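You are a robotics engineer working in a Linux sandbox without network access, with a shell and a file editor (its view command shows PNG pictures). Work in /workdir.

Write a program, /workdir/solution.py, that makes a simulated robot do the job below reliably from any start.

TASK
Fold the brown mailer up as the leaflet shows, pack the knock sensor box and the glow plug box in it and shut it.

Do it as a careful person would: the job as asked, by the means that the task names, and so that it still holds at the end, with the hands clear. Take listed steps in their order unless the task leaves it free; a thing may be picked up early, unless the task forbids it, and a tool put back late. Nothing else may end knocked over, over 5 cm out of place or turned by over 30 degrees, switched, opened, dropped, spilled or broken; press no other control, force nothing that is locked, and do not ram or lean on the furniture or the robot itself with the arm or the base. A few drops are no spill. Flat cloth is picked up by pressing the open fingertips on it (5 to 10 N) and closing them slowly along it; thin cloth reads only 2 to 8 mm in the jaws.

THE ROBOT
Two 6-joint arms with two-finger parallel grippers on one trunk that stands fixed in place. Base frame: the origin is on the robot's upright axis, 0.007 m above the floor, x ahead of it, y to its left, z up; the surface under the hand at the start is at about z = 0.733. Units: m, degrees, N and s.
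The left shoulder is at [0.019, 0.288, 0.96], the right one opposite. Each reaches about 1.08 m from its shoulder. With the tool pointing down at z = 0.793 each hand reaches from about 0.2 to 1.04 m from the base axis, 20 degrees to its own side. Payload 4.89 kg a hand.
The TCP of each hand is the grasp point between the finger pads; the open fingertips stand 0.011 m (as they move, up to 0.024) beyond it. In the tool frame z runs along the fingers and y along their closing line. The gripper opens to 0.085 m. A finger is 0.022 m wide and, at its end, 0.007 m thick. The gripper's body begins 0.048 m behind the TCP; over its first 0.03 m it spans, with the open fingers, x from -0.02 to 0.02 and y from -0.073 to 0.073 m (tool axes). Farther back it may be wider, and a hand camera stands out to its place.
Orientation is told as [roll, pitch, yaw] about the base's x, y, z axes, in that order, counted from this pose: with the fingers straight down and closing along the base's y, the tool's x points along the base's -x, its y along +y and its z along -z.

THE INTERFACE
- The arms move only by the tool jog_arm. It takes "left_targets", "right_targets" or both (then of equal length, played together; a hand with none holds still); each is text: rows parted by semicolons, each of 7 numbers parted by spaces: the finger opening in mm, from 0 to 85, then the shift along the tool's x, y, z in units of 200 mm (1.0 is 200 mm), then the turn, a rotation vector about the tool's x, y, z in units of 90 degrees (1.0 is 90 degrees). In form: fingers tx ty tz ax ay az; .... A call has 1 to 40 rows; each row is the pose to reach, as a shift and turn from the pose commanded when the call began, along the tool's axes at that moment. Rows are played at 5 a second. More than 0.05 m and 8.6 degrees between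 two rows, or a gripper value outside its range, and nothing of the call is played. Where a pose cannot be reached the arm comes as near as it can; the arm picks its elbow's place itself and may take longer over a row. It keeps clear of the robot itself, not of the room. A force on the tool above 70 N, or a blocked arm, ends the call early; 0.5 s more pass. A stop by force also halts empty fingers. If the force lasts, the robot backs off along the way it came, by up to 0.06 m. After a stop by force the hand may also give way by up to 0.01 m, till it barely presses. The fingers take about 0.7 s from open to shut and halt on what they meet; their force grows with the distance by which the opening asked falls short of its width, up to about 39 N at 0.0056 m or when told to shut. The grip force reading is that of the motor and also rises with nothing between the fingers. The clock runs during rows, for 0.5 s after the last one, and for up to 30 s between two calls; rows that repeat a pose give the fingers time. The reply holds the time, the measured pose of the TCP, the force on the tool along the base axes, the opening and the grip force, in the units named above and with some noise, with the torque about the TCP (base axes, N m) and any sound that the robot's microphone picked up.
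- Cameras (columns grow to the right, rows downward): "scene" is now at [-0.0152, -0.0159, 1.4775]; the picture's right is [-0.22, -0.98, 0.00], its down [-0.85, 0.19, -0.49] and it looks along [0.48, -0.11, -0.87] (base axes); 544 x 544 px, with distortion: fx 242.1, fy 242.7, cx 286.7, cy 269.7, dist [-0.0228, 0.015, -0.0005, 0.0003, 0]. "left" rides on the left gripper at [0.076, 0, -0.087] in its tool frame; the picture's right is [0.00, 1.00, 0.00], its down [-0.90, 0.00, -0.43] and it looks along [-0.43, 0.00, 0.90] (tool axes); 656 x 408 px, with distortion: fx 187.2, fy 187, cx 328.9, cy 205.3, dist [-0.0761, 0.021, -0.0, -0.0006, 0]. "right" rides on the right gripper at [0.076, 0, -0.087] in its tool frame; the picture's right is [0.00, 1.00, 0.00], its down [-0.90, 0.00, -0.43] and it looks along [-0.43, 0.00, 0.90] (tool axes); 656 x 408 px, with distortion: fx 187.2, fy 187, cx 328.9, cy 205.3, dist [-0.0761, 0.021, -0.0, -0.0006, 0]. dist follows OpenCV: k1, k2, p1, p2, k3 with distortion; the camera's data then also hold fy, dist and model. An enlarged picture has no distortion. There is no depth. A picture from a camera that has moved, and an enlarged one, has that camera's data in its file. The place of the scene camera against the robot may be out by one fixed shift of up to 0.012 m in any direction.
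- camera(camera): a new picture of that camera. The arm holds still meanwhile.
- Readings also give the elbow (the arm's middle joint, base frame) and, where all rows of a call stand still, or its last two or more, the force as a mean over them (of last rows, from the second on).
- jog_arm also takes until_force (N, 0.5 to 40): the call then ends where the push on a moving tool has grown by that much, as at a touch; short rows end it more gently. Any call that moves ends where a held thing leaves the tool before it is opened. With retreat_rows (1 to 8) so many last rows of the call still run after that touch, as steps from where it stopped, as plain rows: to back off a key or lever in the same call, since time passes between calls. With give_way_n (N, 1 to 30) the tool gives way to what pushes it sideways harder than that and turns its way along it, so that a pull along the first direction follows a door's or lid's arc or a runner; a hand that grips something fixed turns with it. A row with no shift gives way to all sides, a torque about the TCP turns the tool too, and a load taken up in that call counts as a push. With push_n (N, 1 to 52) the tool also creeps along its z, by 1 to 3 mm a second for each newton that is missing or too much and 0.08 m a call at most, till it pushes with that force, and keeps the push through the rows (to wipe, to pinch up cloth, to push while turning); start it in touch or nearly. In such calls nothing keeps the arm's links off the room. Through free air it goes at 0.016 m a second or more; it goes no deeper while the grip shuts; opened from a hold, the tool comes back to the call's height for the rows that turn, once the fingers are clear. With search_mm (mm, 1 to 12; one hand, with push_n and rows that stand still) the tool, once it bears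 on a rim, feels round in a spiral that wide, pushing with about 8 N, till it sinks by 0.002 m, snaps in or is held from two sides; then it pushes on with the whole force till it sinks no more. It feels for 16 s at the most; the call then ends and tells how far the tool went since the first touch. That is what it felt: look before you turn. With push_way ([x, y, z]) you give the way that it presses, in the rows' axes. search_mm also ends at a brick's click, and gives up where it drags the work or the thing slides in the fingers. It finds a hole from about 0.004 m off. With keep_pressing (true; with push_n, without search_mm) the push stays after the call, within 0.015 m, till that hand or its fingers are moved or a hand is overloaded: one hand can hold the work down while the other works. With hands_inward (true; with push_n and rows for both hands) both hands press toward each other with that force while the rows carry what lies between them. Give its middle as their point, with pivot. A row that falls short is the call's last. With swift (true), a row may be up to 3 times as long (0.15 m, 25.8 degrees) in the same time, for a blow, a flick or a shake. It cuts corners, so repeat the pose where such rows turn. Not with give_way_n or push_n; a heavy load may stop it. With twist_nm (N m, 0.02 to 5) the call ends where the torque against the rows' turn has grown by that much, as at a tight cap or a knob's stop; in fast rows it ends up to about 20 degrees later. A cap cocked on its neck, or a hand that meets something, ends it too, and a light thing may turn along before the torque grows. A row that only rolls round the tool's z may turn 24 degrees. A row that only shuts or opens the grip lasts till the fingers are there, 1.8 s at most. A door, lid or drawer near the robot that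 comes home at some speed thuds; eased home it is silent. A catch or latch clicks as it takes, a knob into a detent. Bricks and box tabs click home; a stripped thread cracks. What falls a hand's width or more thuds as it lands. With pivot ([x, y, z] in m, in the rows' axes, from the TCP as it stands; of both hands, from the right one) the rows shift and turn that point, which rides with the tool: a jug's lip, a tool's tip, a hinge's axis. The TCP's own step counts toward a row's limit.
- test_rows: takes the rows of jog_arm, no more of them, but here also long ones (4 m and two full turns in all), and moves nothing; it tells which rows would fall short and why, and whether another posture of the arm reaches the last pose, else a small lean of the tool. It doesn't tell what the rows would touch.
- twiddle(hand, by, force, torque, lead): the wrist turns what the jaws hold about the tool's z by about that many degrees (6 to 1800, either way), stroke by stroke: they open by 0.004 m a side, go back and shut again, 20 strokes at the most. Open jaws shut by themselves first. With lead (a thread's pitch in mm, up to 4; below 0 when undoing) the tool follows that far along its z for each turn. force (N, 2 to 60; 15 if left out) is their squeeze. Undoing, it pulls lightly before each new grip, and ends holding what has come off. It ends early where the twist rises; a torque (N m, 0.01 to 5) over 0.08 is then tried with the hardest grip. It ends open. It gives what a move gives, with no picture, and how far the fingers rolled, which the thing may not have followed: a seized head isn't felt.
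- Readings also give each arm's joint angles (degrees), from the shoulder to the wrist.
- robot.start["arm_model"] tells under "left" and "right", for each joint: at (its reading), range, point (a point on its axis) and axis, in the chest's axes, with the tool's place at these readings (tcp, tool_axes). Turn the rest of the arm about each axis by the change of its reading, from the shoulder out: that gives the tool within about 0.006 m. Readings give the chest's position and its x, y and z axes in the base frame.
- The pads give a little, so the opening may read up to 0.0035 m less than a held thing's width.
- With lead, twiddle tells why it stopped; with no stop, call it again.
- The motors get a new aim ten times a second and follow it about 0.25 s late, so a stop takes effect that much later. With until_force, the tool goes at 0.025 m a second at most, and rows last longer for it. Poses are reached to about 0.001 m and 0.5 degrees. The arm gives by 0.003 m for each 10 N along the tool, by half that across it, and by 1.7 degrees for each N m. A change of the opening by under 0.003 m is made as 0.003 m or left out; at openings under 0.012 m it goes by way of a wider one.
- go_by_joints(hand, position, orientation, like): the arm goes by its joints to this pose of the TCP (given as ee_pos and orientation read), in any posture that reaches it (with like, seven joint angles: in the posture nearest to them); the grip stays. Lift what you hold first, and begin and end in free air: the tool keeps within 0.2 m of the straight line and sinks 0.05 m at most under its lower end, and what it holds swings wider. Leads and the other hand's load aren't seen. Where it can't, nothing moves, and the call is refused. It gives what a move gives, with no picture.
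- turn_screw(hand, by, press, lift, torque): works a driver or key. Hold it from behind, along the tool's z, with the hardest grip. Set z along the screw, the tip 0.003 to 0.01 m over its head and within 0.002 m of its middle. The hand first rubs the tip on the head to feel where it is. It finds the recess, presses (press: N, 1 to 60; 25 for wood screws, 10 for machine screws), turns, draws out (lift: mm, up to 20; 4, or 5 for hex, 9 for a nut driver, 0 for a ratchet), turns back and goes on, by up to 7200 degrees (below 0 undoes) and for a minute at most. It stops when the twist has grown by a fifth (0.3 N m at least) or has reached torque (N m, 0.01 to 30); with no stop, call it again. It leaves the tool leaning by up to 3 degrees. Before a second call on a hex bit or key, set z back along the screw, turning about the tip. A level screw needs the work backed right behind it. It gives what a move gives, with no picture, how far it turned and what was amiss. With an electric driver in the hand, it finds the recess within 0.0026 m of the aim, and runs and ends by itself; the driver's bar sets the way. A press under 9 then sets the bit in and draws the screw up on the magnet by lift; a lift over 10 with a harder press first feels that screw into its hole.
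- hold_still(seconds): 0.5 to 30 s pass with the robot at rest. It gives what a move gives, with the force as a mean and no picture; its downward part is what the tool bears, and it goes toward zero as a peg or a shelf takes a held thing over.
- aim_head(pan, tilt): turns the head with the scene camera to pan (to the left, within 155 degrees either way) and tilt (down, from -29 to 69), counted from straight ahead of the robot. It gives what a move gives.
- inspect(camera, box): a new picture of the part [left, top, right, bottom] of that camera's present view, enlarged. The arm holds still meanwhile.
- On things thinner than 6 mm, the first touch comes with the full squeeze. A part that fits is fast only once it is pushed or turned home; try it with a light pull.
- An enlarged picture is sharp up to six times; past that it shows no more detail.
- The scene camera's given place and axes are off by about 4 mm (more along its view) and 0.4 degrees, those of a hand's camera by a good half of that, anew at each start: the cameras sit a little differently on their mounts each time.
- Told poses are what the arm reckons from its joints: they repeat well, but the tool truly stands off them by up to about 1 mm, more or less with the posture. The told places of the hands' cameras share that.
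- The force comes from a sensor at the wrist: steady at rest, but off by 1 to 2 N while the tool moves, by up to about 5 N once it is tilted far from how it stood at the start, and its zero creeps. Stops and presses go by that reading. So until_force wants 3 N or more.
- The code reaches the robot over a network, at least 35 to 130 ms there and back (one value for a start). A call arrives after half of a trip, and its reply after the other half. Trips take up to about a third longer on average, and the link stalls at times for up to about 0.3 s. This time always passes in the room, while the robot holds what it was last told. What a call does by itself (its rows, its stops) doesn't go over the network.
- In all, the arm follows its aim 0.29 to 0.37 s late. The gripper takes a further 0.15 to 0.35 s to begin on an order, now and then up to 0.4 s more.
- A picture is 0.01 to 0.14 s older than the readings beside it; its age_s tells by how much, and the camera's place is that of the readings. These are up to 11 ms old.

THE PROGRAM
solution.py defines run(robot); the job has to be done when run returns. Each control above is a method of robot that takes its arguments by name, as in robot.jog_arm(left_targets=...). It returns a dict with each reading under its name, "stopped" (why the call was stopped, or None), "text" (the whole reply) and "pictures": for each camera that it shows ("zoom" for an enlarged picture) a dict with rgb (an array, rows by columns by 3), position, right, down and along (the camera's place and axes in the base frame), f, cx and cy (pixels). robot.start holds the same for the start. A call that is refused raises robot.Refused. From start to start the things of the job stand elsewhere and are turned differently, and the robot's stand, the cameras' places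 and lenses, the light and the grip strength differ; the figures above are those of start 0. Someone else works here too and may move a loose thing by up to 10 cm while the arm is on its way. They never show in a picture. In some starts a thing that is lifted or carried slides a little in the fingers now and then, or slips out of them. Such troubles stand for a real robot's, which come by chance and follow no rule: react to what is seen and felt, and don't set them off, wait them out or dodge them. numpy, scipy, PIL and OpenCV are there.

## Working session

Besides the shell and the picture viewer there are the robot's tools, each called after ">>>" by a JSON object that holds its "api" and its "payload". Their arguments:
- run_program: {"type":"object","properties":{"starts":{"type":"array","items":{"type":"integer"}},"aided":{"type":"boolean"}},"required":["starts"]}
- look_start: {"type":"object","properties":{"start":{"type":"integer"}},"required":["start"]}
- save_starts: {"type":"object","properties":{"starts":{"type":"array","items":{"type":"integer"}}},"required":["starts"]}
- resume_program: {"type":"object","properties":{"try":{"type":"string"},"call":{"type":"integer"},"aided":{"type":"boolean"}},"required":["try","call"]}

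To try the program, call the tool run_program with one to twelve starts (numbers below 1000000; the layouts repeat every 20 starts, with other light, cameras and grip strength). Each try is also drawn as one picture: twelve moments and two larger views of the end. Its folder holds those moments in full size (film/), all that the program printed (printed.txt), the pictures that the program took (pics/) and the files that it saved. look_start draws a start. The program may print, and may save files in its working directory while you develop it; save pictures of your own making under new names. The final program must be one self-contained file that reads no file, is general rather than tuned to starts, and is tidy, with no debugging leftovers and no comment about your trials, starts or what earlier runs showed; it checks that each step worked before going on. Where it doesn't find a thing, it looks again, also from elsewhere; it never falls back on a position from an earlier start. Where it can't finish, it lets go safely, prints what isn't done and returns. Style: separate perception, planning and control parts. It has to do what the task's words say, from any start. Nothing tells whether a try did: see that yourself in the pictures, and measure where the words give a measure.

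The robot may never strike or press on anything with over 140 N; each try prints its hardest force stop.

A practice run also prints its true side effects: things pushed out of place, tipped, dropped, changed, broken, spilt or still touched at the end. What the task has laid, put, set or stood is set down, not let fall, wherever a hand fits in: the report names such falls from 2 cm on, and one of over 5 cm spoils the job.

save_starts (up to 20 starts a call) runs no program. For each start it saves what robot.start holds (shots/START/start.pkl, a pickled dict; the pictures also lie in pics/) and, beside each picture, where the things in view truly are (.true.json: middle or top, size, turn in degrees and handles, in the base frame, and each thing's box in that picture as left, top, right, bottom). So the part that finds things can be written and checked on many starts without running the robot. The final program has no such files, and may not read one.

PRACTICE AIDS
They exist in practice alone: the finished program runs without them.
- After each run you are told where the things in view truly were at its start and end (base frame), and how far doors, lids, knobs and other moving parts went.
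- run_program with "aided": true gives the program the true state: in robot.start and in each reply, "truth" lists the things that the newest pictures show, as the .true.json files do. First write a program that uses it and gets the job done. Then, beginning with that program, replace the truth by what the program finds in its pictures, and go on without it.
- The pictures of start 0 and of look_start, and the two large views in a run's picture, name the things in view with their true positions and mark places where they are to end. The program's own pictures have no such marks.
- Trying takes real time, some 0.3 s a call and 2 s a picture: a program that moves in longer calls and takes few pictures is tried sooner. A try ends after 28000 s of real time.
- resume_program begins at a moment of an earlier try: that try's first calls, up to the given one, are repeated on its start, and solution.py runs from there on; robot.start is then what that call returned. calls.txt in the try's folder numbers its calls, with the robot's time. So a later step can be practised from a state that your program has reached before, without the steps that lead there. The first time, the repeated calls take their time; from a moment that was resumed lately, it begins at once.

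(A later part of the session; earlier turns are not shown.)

View /workdir/v/all.png

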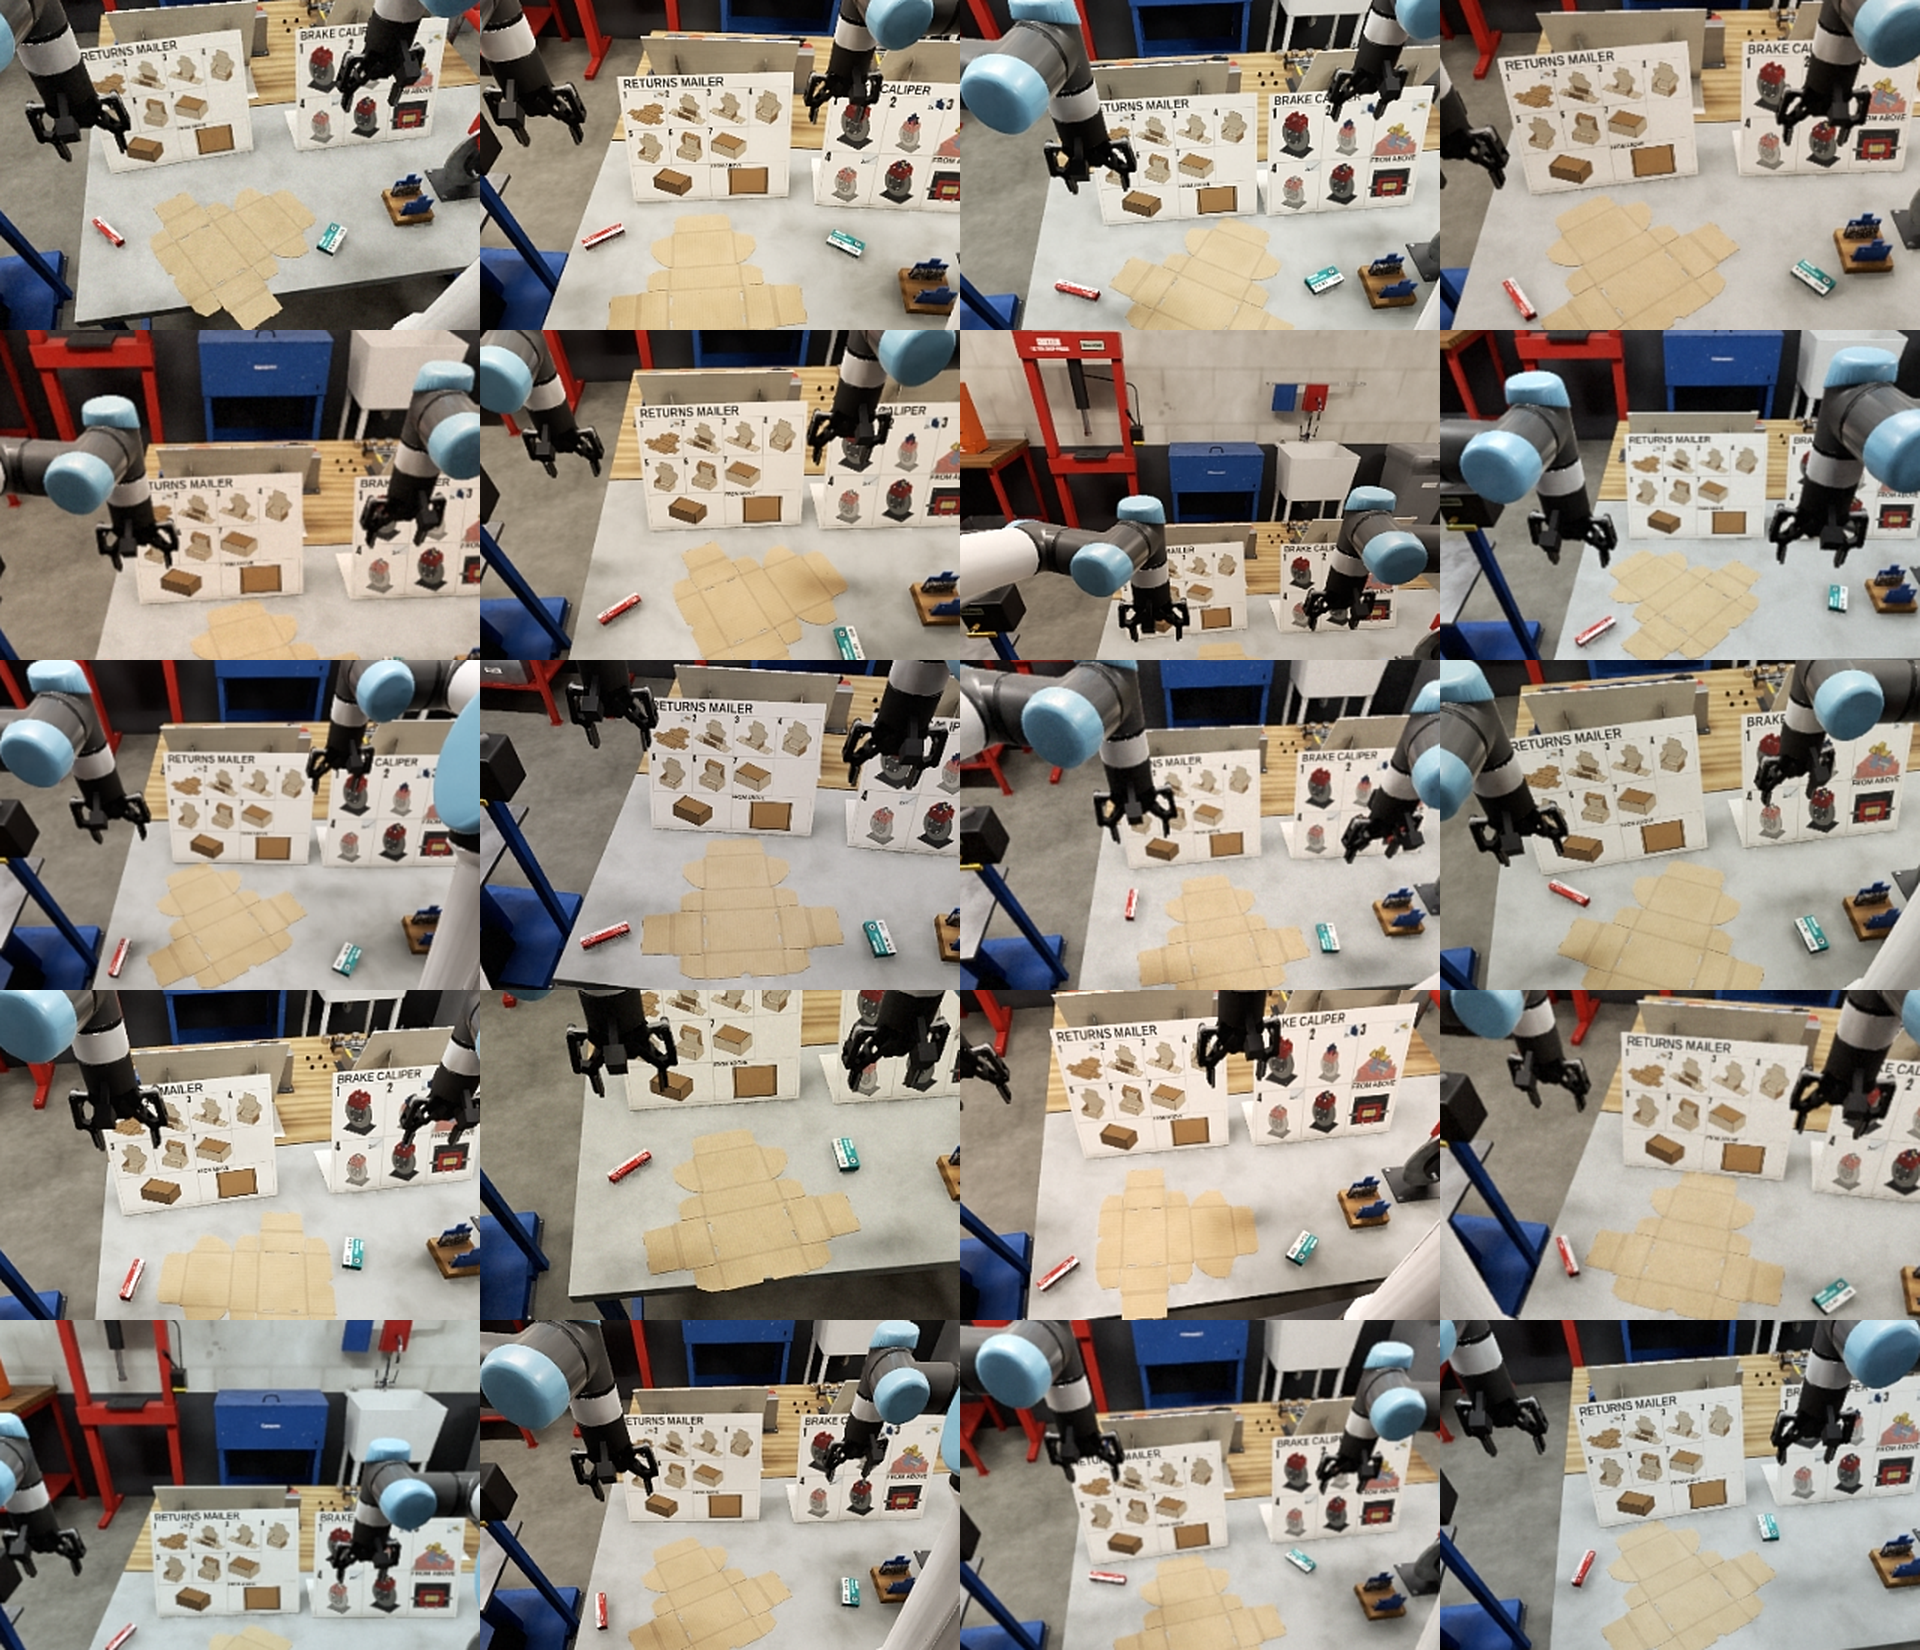

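View /workdir/v/a.png

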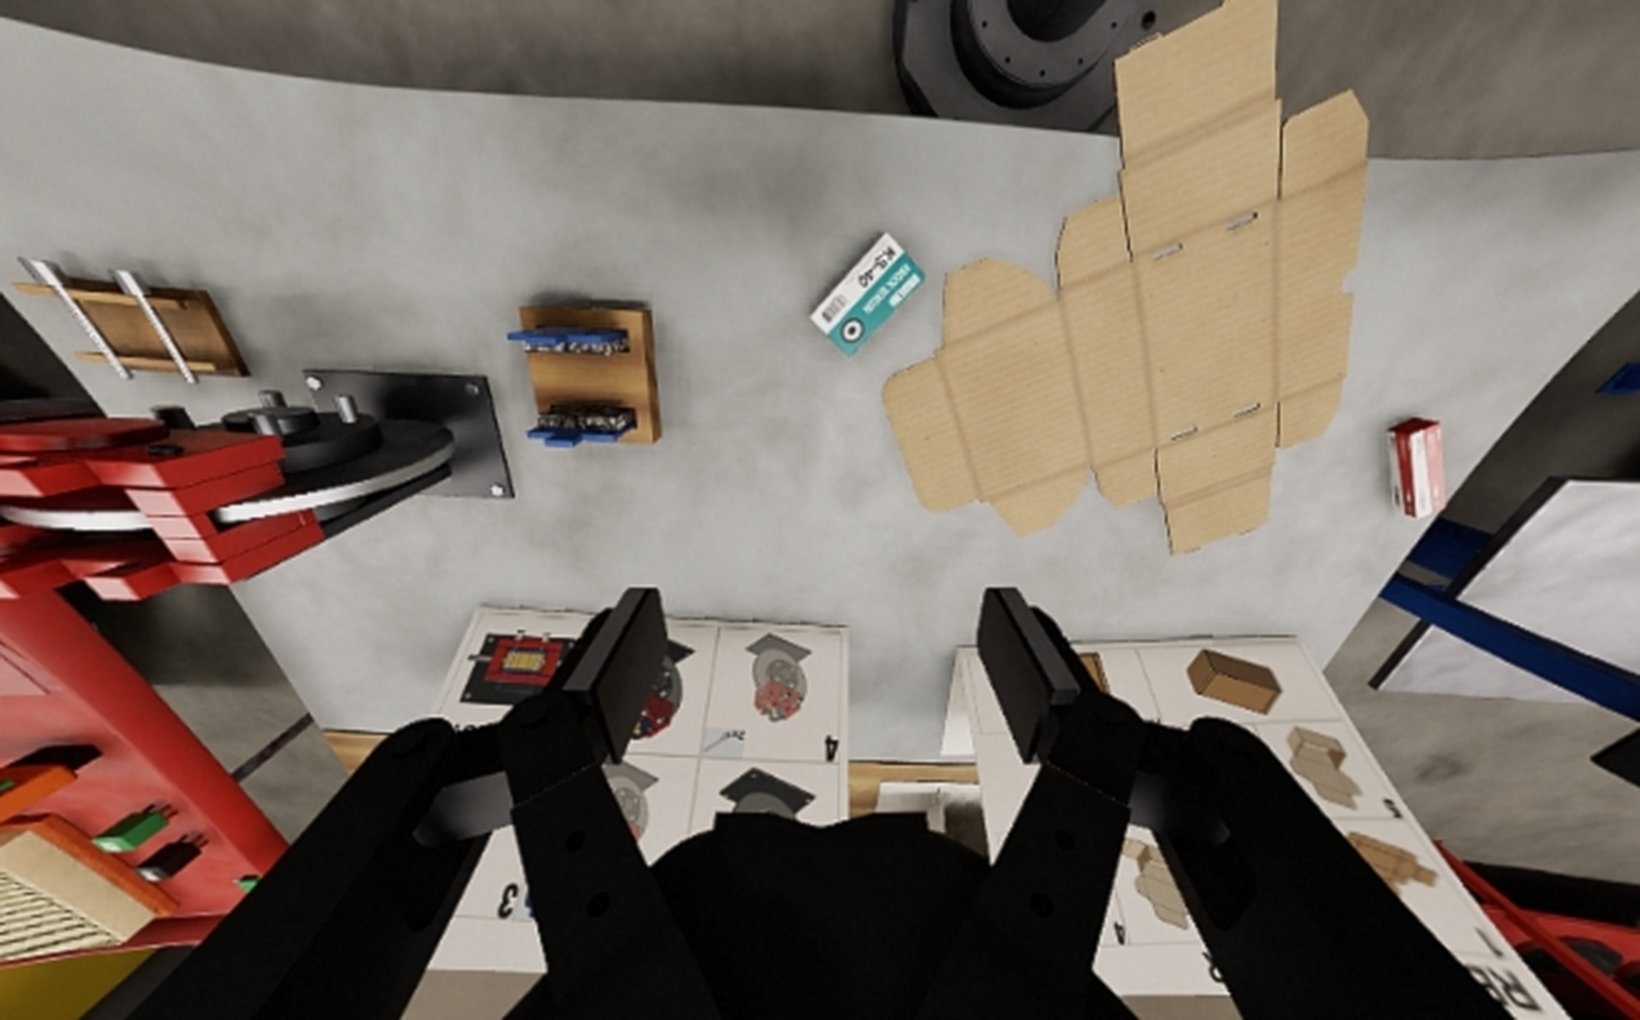

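>>> {"api": "run_program", "payload": {"starts": [1], "aided": true}}

```text
start 1: the program ran to its end; ended at 1 s after 8 calls; force stops 0; side effects: none; picture: runs/002_start1/film.png
truly, at the start (base frame, m): brown mailer middle [0.396, 0.028, 0.736], turned -88.0 degrees; knock sensor box middle [0.561, -0.322, 0.744], turned -127.0 degrees; brown mailer inside top [0.4, 0.028, 0.738], turned -88.0 degrees; glow plug box middle [0.612, 0.285, 0.745], turned -60.0 degrees; leaflet middle [0.773, -0.489, 0.868], turned -97.0 degrees; brown mailer right lid wing middle [0.573, -0.067, 0.736], turned to 0.0 degrees (shut 90.0, open 0.0); leaflet middle [0.832, 0.009, 0.868], turned -90.0 degrees; brown mailer left lid wing middle [0.567, 0.133, 0.736], turned to 0.0 degrees (shut 90.0, open 0.0); brown mailer left back ear middle [0.479, 0.14, 0.736], turned to 0.0 degrees (shut 90.0, open 0.0); lift table pump lever middle [0.633, 0.655, 1.011], turned to -0.0 degrees (shut 0.0, open 28.0); brown mailer left inner wall middle [0.39, 0.217, 0.736], turned to 0.0 degrees (shut 90.0, open 0.0); brown mailer right back ear middle [0.486, -0.08, 0.736], turned to 0.0 degrees (shut 90.0, open 0.0); brown mailer left wall top middle [0.391, 0.182, 0.736], turned to 0.0 degrees (shut 90.0, open 0.0); brown mailer left outer wall middle [0.392, 0.148, 0.736], turned to -0.0 degrees (shut 90.0, open 0.0); brown mailer tuck flap middle [0.653, 0.036, 0.736], turned to -0.0 degrees (shut 90.0, open 0.0); caliper pad middle [0.445, -0.481, 0.782], turned 83.0 degrees
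truly, at the end (base frame, m): brown mailer middle [0.396, 0.028, 0.736], turned -88.0 degrees; knock sensor box middle [0.561, -0.322, 0.744], turned -127.0 degrees; brown mailer inside top [0.4, 0.028, 0.738], turned -88.0 degrees; glow plug box middle [0.612, 0.285, 0.745], turned -60.0 degrees; leaflet middle [0.773, -0.489, 0.868], turned -97.0 degrees; brown mailer right lid wing middle [0.573, -0.067, 0.736], turned to 0.0 degrees (shut 90.0, open 0.0); leaflet middle [0.832, 0.009, 0.868], turned -90.0 degrees; brown mailer left lid wing middle [0.567, 0.133, 0.736], turned to 0.0 degrees (shut 90.0, open 0.0); brown mailer left back ear middle [0.479, 0.14, 0.736], turned to 0.0 degrees (shut 90.0, open 0.0); lift table pump lever middle [0.633, 0.655, 1.011], turned to -0.0 degrees (shut 0.0, open 28.0); brown mailer left inner wall middle [0.39, 0.217, 0.736], turned to 0.0 degrees (shut 90.0, open 0.0); brown mailer right back ear middle [0.486, -0.08, 0.736], turned to 0.0 degrees (shut 90.0, open 0.0); brown mailer left wall top middle [0.391, 0.182, 0.736], turned to 0.0 degrees (shut 90.0, open 0.0); brown mailer left outer wall middle [0.392, 0.148, 0.736], turned to -0.0 degrees (shut 90.0, open 0.0); brown mailer tuck flap middle [0.653, 0.036, 0.736], turned to -0.0 degrees (shut 90.0, open 0.0); caliper pad middle [0.445, -0.481, 0.782], turned 83.0 degrees
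truly, parts that move: brown mailer right lid wing turns from 90 (shut) to 0 (open) degrees: 0 at the start, 0 to 0 on the way, 0 at the end; brown mailer left lid wing turns from 90 (shut) to 0 (open) degrees: 0 at the start, 0 to 0 on the way, 0 at the end; brown mailer left back ear turns from 90 (shut) to 0 (open) degrees: 0 at the start, 0 to 0 on the way, 0 at the end; lift table pump lever turns from 0 (shut) to 28 (open) degrees: -0 at the start, -0 to -0 on the way, -0 at the end; brown mailer left inner wall turns from 90 (shut) to 0 (open) degrees: 0 at the start, 0 to 0 on the way, 0 at the end; brown mailer right back ear turns from 90 (shut) to 0 (open) degrees: 0 at the start, 0 to 0 on the way, 0 at the end; brown mailer left wall top turns from 90 (shut) to 0 (open) degrees: 0 at the start, 0 to 0 on the way, 0 at the end; brown mailer left outer wall turns from 90 (shut) to 0 (open) degrees: -0 at the start, -0 to -0 on the way, -0 at the end
': 'glow plug box', 'centre': [0.612, 0.285, 0.745], 'size': [0.105, 0.024, 0.021], 'yaw': -60.0, 'tilt': 0, 'foot_top_z': [0.735, 0.756]}, {'name': 'leaflet', 'centre': [0.773, -0.489, 0.868], 'size': [0.42, 0.193, 0.265], 'yaw': -97.0, 'tilt': 0, 'foot_top_z': [0.735, 1.0]}, {'name': 'brown mailer right lid wing', 'centre': [0.573, -0.067, 0.736], 'handles': [[0.585, -0.089, 0.736]], 'moves': 'turns', 'axis': [-1.0, -0.03, 0.0], 'pivot': [0.571, -0.044, 0.736], 'now': 0.0, 'shut_open': [90.0, 0.0]}, {'name': 'leaflet', 'centre': [0.832, 0.009, 0.868], 'size': [0.42, 0.193, 0.265], 'yaw': -90.0, 'tilt': 0, 'foot_top_z': [0.735, 1.0]}, {'name': 'brown mailer left lid wing', 'centre': [0.567, 0.133, 0.736], 'handles': [[0.578, 0.156, 0.736]], 'moves': 'turns', 'axis': [1.0, 0.03, 0.0], 'pivot': [0.566, 0.11, 0.736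], 'now': 0.0, 'shut_open': [90.0, 0.0]}, {'name': 'brown mailer left back ear', 'centre': [0.479, 0.14, 0.736], 'handles': [[0.474, 0.16, 0.736]], 'moves': 'turns', 'axis': [1.0, 0.03, 0.0], 'pivot': [0.482, 0.115, 0.736], 'now': 0.0, 'shut_open': [90.0, 0.0]}, {'name': 'lift table pump lever', 'centre': [0.633, 0.655, 1.011], 'handles': [[0.553, 0.664, 1.039]], 'moves': 'turns', 'axis': [-0.12, -0.99, 0.0], 'pivot': [0.866, 0.628, 0.93], 'now': -0.0, 'shut_open': [0.0, 28.0]}, {'name': 'brown mailer left inner wall', 'centre': [0.39, 0.217, 0.736], 'handles': [[0.389, 0.24, 0.736]], 'moves': 'turns', 'axis': [1.0, 0.03, 0.0], 'pivot': [0.391, 0.186, 0.736], 'now': 0.0, 'shut_open': [90.0, 0.0]}, {'name': 'brown mailer right back ear', 'centre': [0.486, -0.08, 0.736], 'handles': [[0.482, -0.099, 0.736]], 'moves': 'turns', 'axis': [-1.0, -0.03, 0.0], 'pivot': [0.487, -0.054, 0.736], 'now': 0.0, 'shut_open': [90.0, 0.0]}, {'name': 'brown mailer left wall top', 'centre': [0.391, 0.182, 0.736], 'moves': 'turns', 'axis': [1.0, 0.03, 0.0], 'pivot': [0.391, 0.179, 0.736], 'now': 0.0, 'shut_open': [90.0, 0.0]}, {'name': 'brown mailer left outer wall', 'centre': [0.392, 0.148, 0.736], 'moves': 'turns', 'axis': [1.0, 0.03, 0.0], 'pivot': [0.393, 0.116, 0.736], 'now': -0.0, 'shut_open': [90.0, 0.0]}, {'name': 'brown mailer tuck flap', 'centre': [0.653, 0.036, 0.736], 'handles': [[0.673, 0.036, 0.736]], 'moves': 'turns', 'axis': [0.03, -1.0, 0.0], 'pivot': [0.624, 0.035, 0.736], 'now': -0.0, 'shut_open': [90.0, 0.0]}, {'name': 'caliper pad', 'centre': [0.445, -0.481, 0.782], 'size': [0.07, 0.015, 0.079], 'yaw': 83.0, 'tilt': 0, 'foot_top_z': [0.743, 0.822]}]
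```

```bash
cd /workdir; ls -R runs/002_start1; cat runs/002_start1/calls.txt; head -c 3500 runs/002_start1/printed.txt
```

```text
runs/002_start1:
calls.txt
film
film.png
pics
printed.txt
solution.py

runs/002_start1/film:
00_0s.png
01_0s.png
02_0s.png
03_0s.png
04_0s.png
05_0s.png
06_1s.png
07_1s.png
08_1s.png
09_1s.png
10_1s.png
11_1s.png

runs/002_start1/pics:
000_left.json
000_left.png
000_right.json
000_right.png
000_scene.json
000_scene.png
001_zoom.json
001_zoom.png
002_zoom.json
002_zoom.png
003_zoom.json
003_zoom.png
004_zoom.json
004_zoom.png
005_zoom.json
005_zoom.png
006_zoom.json
006_zoom.png
007_zoom.json
007_zoom.png
008_zoom.json
008_zoom.png
1 0.1 s inspect
2 0.1 s inspect
3 0.2 s inspect
4 0.3 s inspect
5 0.3 s inspect
6 0.4 s inspect
7 0.5 s inspect
8 0.5 s inspect
['Refused', 'start']
4.36 times; it has an f, cx and cy of its own {'position': array([-0.0101, -0.0038,  1.4808]), 'right': array([-0.0491, -0.9988,  0.    ]), 'down': array([-0.8467,  0.0416, -0.5304]), 'along': array([ 0.5298, -0.026 , -0.8477]), 'f': 1104.5, 'cx': 345.5, 'cy': 703.6, 'age_s': 0.124, 'rgb': (544, 544, 3)}
8.99 times; it has an f, cx and cy of its own {'position': array([-0.0101, -0.0038,  1.4808]), 'right': array([-0.0491, -0.9988,  0.    ]), 'down': array([-0.8467,  0.0416, -0.5304]), 'along': array([ 0.5298, -0.026 , -0.8477]), 'f': 2278.9, 'cx': 676.3, 'cy': 1324.3, 'age_s': 0.127, 'rgb': (544, 544, 3)}
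9.02 times; it has an f, cx and cy of its own {'position': array([-0.0101, -0.0038,  1.4808]), 'right': array([-0.0491, -0.9988,  0.    ]), 'down': array([-0.8467,  0.0416, -0.5305]), 'along': array([ 0.5298, -0.026 , -0.8477]), 'f': 2285.4, 'cx': 169.5, 'cy': 1353.7, 'age_s': 0.121, 'rgb': (544, 544, 3)}
9.01 times; it has an f, cx and cy of its own {'position': array([-0.0101, -0.0038,  1.4808]), 'right': array([-0.0491, -0.9988,  0.    ]), 'down': array([-0.8467,  0.0416, -0.5305]), 'along': array([ 0.5298, -0.026 , -0.8477]), 'f': 2282.2, 'cx': 676.5, 'cy': 1107.8, 'age_s': 0.124, 'rgb': (544, 544, 3)}
6.95 times; it has an f, cx and cy of its own {'position': array([-0.0101, -0.0038,  1.4808]), 'right': array([-0.0491, -0.9988,  0.    ]), 'down': array([-0.8467,  0.0416, -0.5305]), 'along': array([ 0.5298, -0.026 , -0.8477]), 'f': 1761.2, 'cx': 255.9, 'cy': 833.3, 'age_s': 0.117, 'rgb': (544, 544, 3)}
[{'name': 'brown mailer', 'centre': [0.396, 0.028, 0.736], 'size': [0.176, 0.113, 0.003], 'yaw': -88.0, 'tilt': 0, 'foot_top_z': [0.735, 0.738]}, {'name': 'knock sensor box', 'centre': [0.561, -0.322, 0.744], 'size': [0.085, 0.045, 0.018], 'yaw': -127.0, 'tilt': 0, 'foot_top_z': [0.735, 0.753]}, {'name': 'brown mailer inside', 'top': [0.4, 0.028, 0.738], 'size': [0.132, 0.086], 'yaw': -88.0}, {'name': 'glow plug box', 'centre': [0.612, 0.285, 0.745], 'size': [0.105, 0.024, 0.021], 'yaw': -60.0, 'tilt': 0, 'foot_top_z': [0.735, 0.756]}, {'name': 'leaflet', 'centre': [0.773, -0.489, 0.868], 'size': [0.42, 0.193, 0.265], 'yaw': -97.0, 'tilt': 0, 'foot_top_z': [0.735, 1.0]}, {'name': 'brown mailer right lid wing', 'centre': [0.573, -0.067, 0.736], 'handles': [[0.585, -0.089, 0.736]], 'moves': 'turns', 'axis': [-1.0, -0.03, 0.0], 'pivot': [0.571, -0.044, 0.736], 'now': 0.0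, 'shut_open': [90.0, 0.0]}, {'name': 'leaflet', 'centre': [0.832, 0.009, 0.868], 'size': [0.42, 0.193, 0.265], 'yaw': -90.0, 'tilt': 0, 'foot_top_z': [0.735, 1.0]}, {'name': 'brown mailer left lid wing', 'centre': [0.567, 0.133, 0.736], 'handles': [[0.578, 0.156, 0.736]], 'moves': 'turns', 'axis': [1.0, 0.03, 0.0], 'pivot': [0.566, 0.11, 0.736], 'now': 0.0, 'shut_open': [90.0, 0.0]}, {'name': 'brown mailer left back ear', 'centre': [0.479, 0.14, 0.736], 'handles': [[0.474, 0.16, 0.736]], 'moves': 'turns', 'axis': [1.0, 0.03, 0.0], 'pivot': [0.482, 0.115, 0.736], 'now': 0.0, 'shut_open': [90.0, 0.0]}, {'name': 'lift table pump lever', 'centre': [0.633, 0.655, 1.011], 'handles': [[0.553, 0.664, 1.039]], 'moves': 'turns', 'axis': [-0.12, -0.99, 0.0], 'pivot': [0.866, 0.628, 0.93], 'now': -0.0, 'shut_open': [0.0, 28.0]}, {'name': 'brown mailer left inner wall', 'centre': [0.39, 0.217, 0.736], 'handles': [[0.389, 0.24, 0.736]], 'moves': 'turns', 'axis': [1.0, 0.03, 0.0], 'pivot': [0.391, 0.186, 0.736], 'now': 0.0, 'shut_open': [90.0, 0.0]}, {'name': 'bro
```

View /workdir/runs/002_start1/film.png

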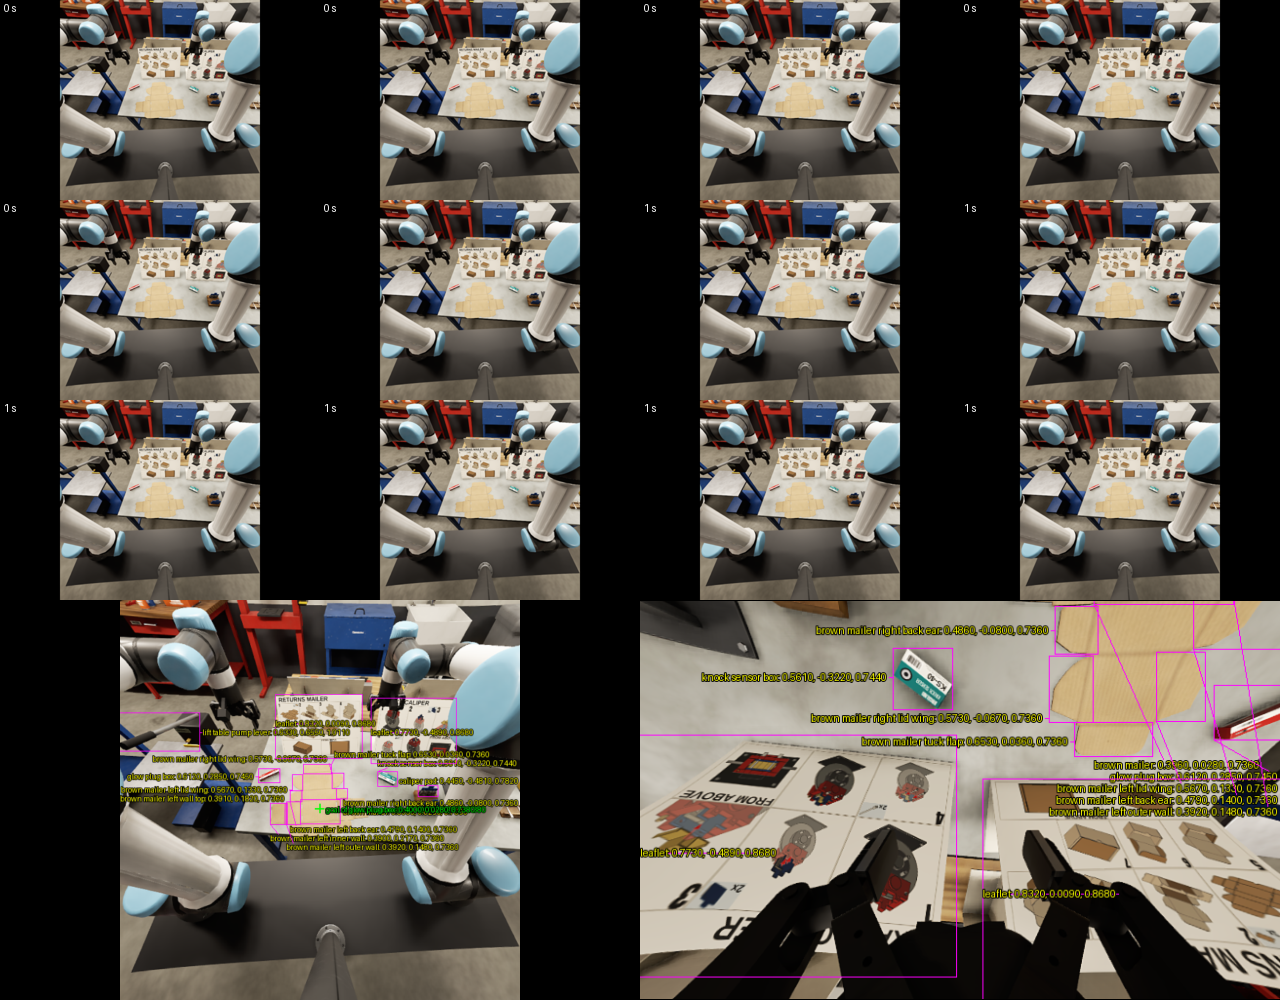

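```bash
cd /workdir; cat > mont.py <<'E'
import sys
from PIL import Image, ImageDraw
def mont(files,out,cols=3,w=None):
    ims=[Image.open(f).convert('RGB') for f in files]
    if w: ims=[i.resize((w,int(i.height*w/i.width)),Image.LANCZOS) for i in ims]
    W=max(i.width for i in ims);H=max(i.height for i in ims)
    rows=(len(ims)+cols-1)//cols
    M=Image.new('RGB',(W*cols,H*rows))
    for k,i in enumerate(ims):
        M.paste(i,((k%cols)*W,(k//cols)*H))
        ImageDraw.Draw(M).text(((k%cols)*W+3,(k//cols)*H+3),files[k].split('/')[-1],fill=(255,0,255))
    M.save(out)
if __name__=='__main__':
    mont(sys.argv[4:],sys.argv[1],int(sys.argv[2]),int(sys.argv[3]) or None)
E
python3 mont.py v/a.png 3 640 runs/002_start1/pics/00[1-8]_zoom.png
```

```text
(no output)
```

View /workdir/v/a.png

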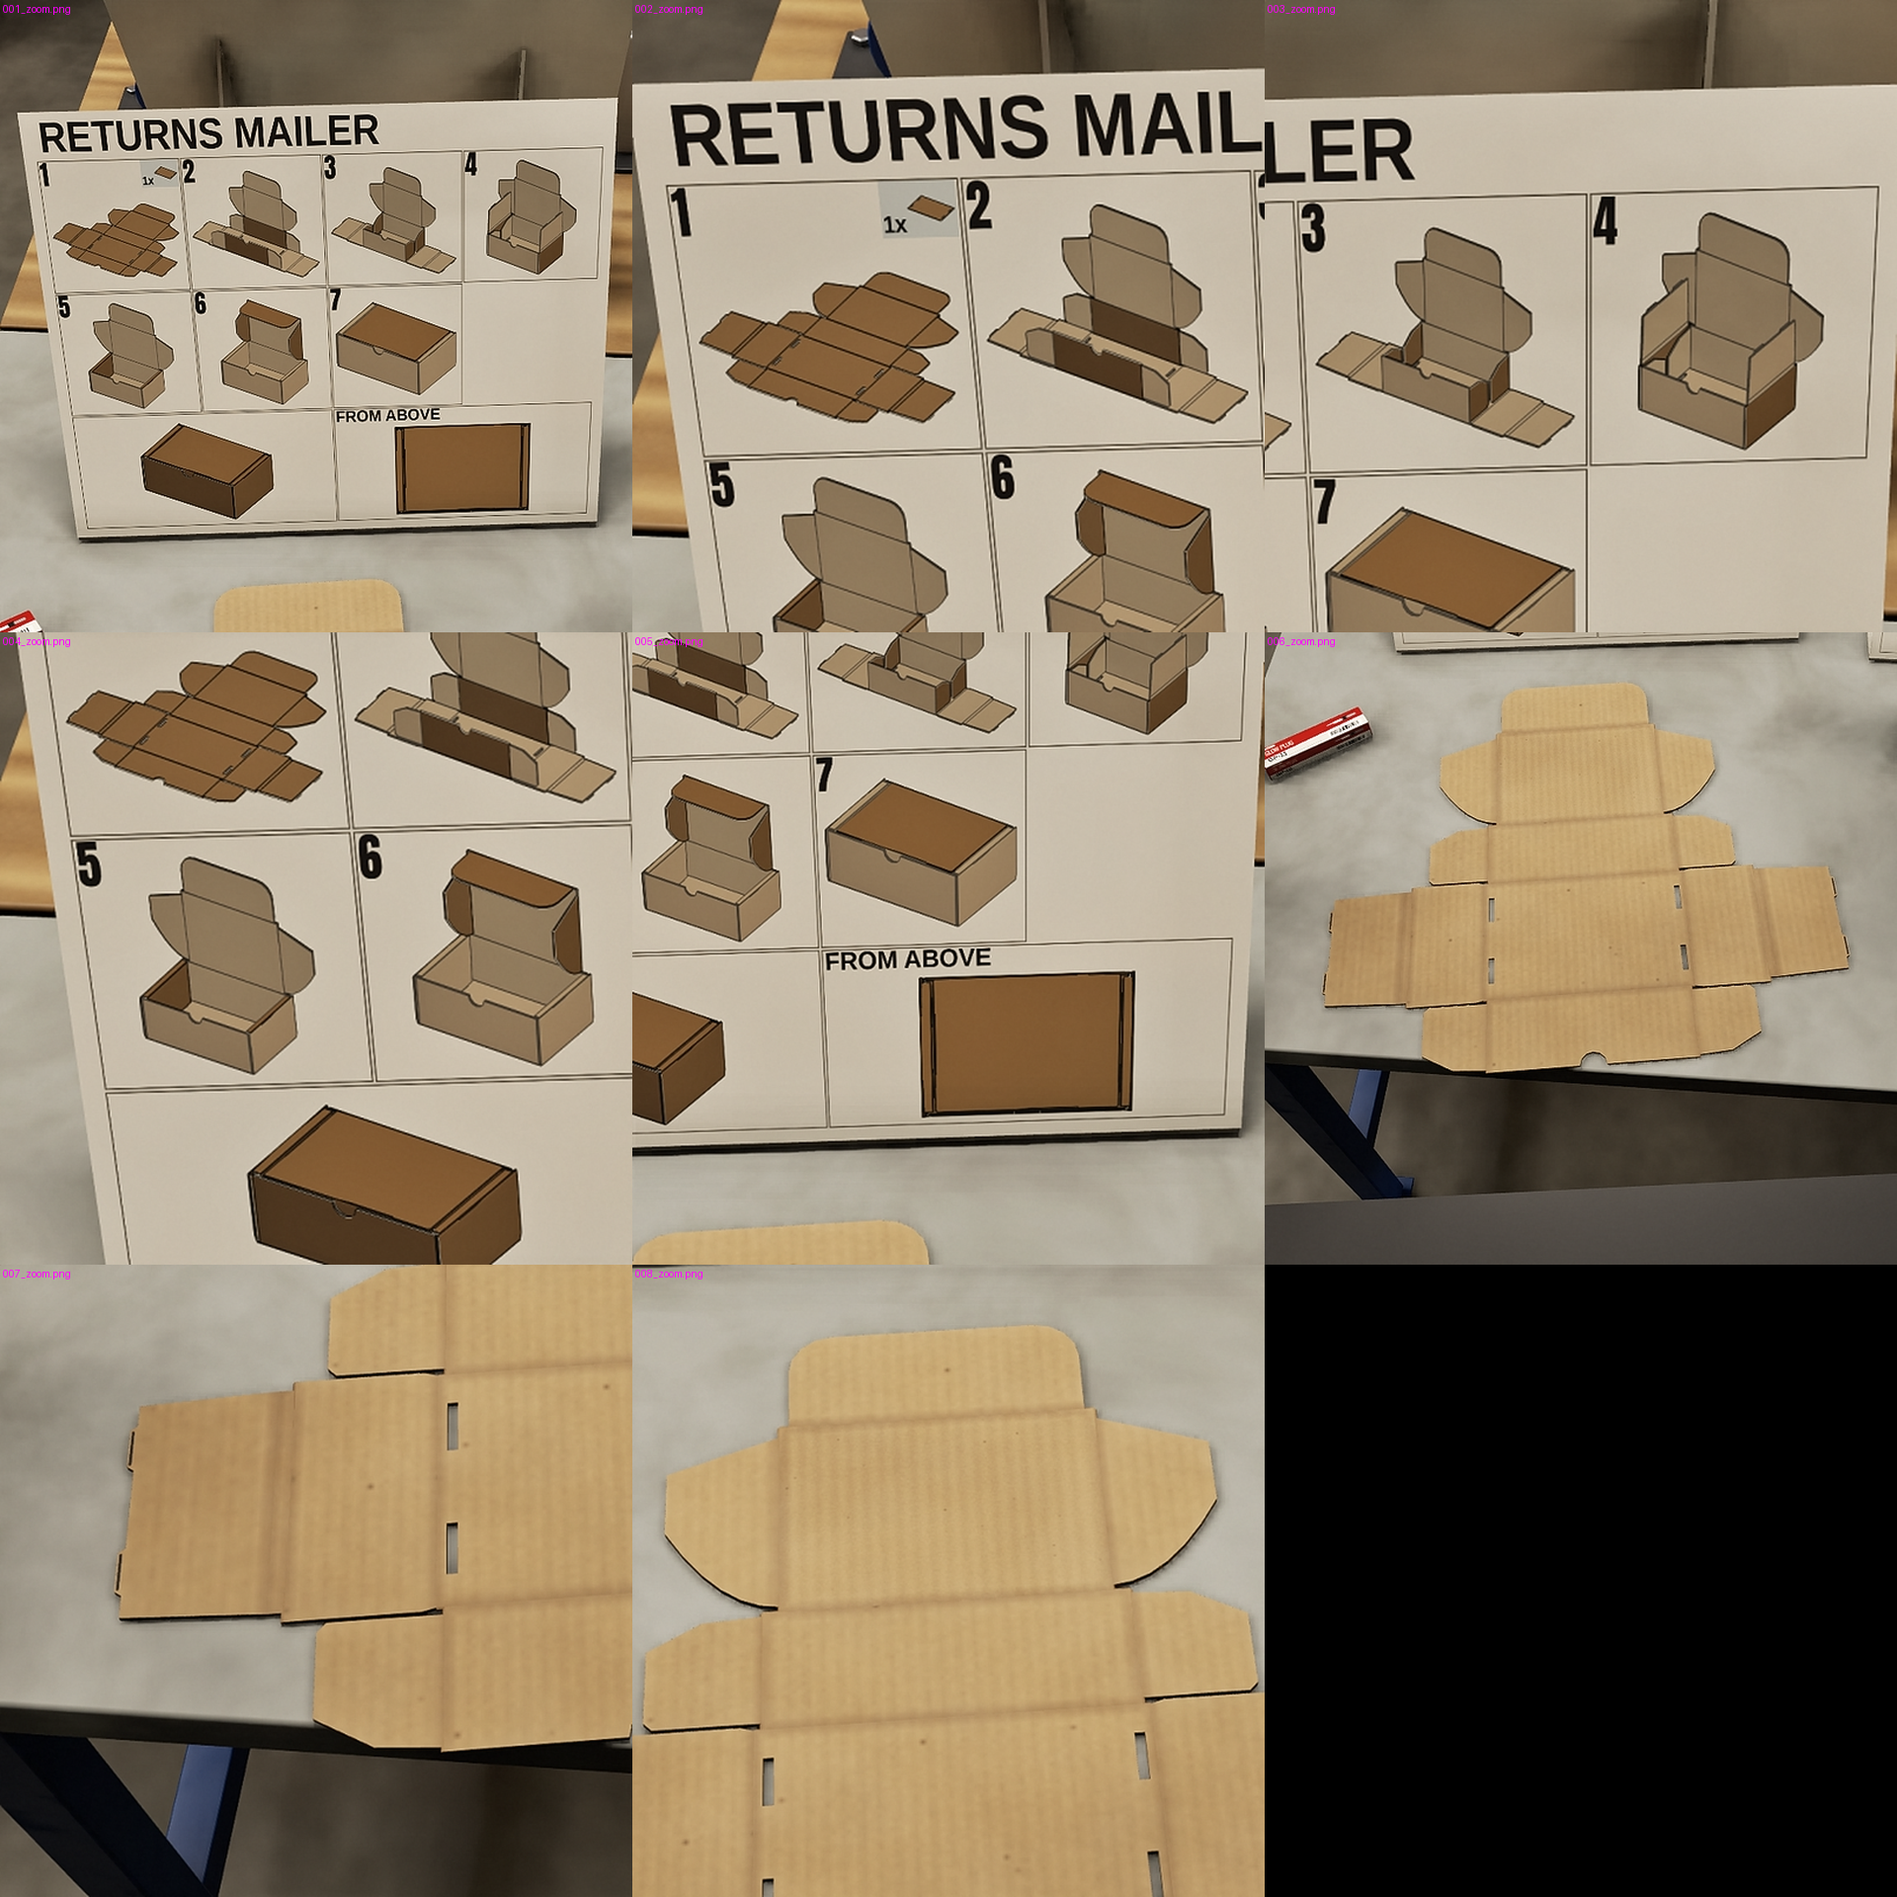

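```bash
cd /workdir; cat > geo.py <<'E'
import json,numpy as np,collections
acc=collections.defaultdict(lambda: collections.defaultdict(list))
for s in range(20):
    T={}
    for c in ['scene','left','right']:
        for t in json.load(open(f'shots/{s}/pics/000_{c}.true.json'))['things']:
            T[t['name']]=t
    m=T['brown mailer'];a=np.radians(m['yaw']);R=np.array([[np.cos(a),-np.sin(a),0],[np.sin(a),np.cos(a),0],[0,0,1]]);c=np.array(m['centre'])
    for n,t in T.items():
        if n.startswith('brown mailer ') and 'pivot' in t:
            acc[n]['c'].append(R.T@(t['centre']-c));acc[n]['p'].append(R.T@(t['pivot']-c));acc[n]['a'].append(R.T@np.array(t['axis'])/1000)
            if 'handles' in t: acc[n]['h'].append(R.T@(t['handles'][0]-c))
np.set_printoptions(precision=1,suppress=True)
for n in sorted(acc):
    print(n[13:].ljust(18),len(acc[n]['c']),{k:np.round(np.mean(v,0)*1000,1).tolist() for k,v in acc[n].items()})
E
python3 geo.py
cat > rect.py <<'E'
import json,numpy as np,cv2
def rect(f,c,yaw,z,x0,x1,y0,y1,s):
    J=json.load(open(f+'.json'));im=cv2.imread(f+'.png')
    X,Y=np.meshgrid(np.arange(x0,x1,1/s),np.arange(y1,y0,-1/s))
    a=np.radians(yaw)
    P=np.stack([c[0]+(X*np.cos(a)-Y*np.sin(a))/1000,c[1]+(X*np.sin(a)+Y*np.cos(a))/1000,np.full_like(X,z)],-1)-J['position']
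    d=P@J['along'];u=J['cx']+J['f']*(P@J['right'])/d;v=J['cy']+J['f']*(P@J['down'])/d
    o=cv2.remap(im,u.astype('f4'),v.astype('f4'),cv2.INTER_CUBIC)
    for x in range(int(np.ceil(x0/20))*20,x1,20):
        cv2.line(o,(int((x-x0)*s),0),(int((x-x0)*s),o.shape[0]),(255,0,0),1) if x%100==0 else None
        cv2.putText(o,str(x),(int((x-x0)*s),12),0,0.4,(0,0,255))
        for y in range(int(np.ceil(y0/20))*20,y1,20): cv2.circle(o,(int((x-x0)*s),int((y1-y)*s)),1,(255,0,0),-1)
    for y in range(int(np.ceil(y0/20))*20,y1,20):
        cv2.putText(o,str(y),(0,int((y1-y)*s)),0,0.4,(0,0,255))
    return o
cv2.imwrite('v/a.png',rect('runs/002_start1/pics/006_zoom',[0.396,0.028],-88.2,0.738,-240,240,-140,310,3.6))
E
python3 rect.py
```

```text
back wall          8 {'c': [0.4, 88.2, 0.0], 'p': [0.2, 56.5, 0.0], 'a': [1.0, 0.0, 0.0]}
front wall         5 {'c': [0.2, -88.0, 0.0], 'p': [-0.1, -56.7, 0.0], 'a': [-1.0, -0.0, 0.0]}
left back ear      17 {'c': [-109.8, 86.7, 0.0], 'p': [-84.6, 88.9, 0.0], 'a': [0.0, 1.0, 0.0], 'h': [-129.4, 82.9, 0.0]}
left front ear     7 {'c': [-110.1, -86.4, 0.0], 'p': [-85.1, -88.6, 0.0], 'a': [0.0, 1.0, 0.0], 'h': [-129.8, -82.4, 0.0]}
left inner wall    16 {'c': [-189.1, 0.4, 0.0], 'p': [-158.0, 0.5, 0.0], 'a': [0.0, 1.0, 0.0], 'h': [-212.5, 0.5, 0.0]}
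left lid wing      18 {'c': [-100.0, 174.9, 0.0], 'p': [-77.1, 172.9, 0.0], 'a': [-0.0, 1.0, 0.0], 'h': [-122.8, 186.2, 0.0]}
left outer wall    15 {'c': [-120.0, 0.3, 0.0], 'p': [-88.3, 0.2, 0.0], 'a': [0.0, 1.0, 0.0]}
left wall top      17 {'c': [-154.8, 0.3, 0.0], 'p': [-151.3, 0.3, 0.0], 'a': [0.0, 1.0, 0.0]}
lid                13 {'c': [0.3, 174.5, 0.0], 'p': [0.2, 119.5, 0.0], 'a': [1.0, 0.0, 0.0]}
right back ear     10 {'c': [110.1, 86.5, 0.0], 'p': [84.8, 88.8, 0.0], 'a': [-0.0, -1.0, 0.0], 'h': [129.3, 82.6, 0.0]}
right front ear    8 {'c': [109.9, -86.7, 0.0], 'p': [84.8, -88.5, 0.0], 'a': [0.0, -1.0, 0.0], 'h': [129.3, -82.7, 0.0]}
right inner wall   11 {'c': [189.0, -0.0, 0.0], 'p': [158.0, -0.1, 0.0], 'a': [0.0, -1.0, 0.0], 'h': [212.3, 0.1, 0.0]}
right lid wing     11 {'c': [100.6, 174.6, 0.0], 'p': [77.2, 172.5, 0.0], 'a': [-0.0, -1.0, 0.0], 'h': [123.2, 185.7, 0.0]}
right outer wall   8 {'c': [119.8, 0.0, 0.0], 'p': [88.2, -0.0, 0.0], 'a': [-0.0, -1.0, 0.0]}
right wall top     11 {'c': [154.8, -0.1, 0.0], 'p': [151.2, -0.0, 0.0], 'a': [0.0, -1.0, 0.0]}
tuck flap          14 {'c': [0.2, 257.1, 0.0], 'p': [0.2, 228.9, 0.0], 'a': [1.0, 0.0, 0.0], 'h': [0.3, 277.1, 0.0]}
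```

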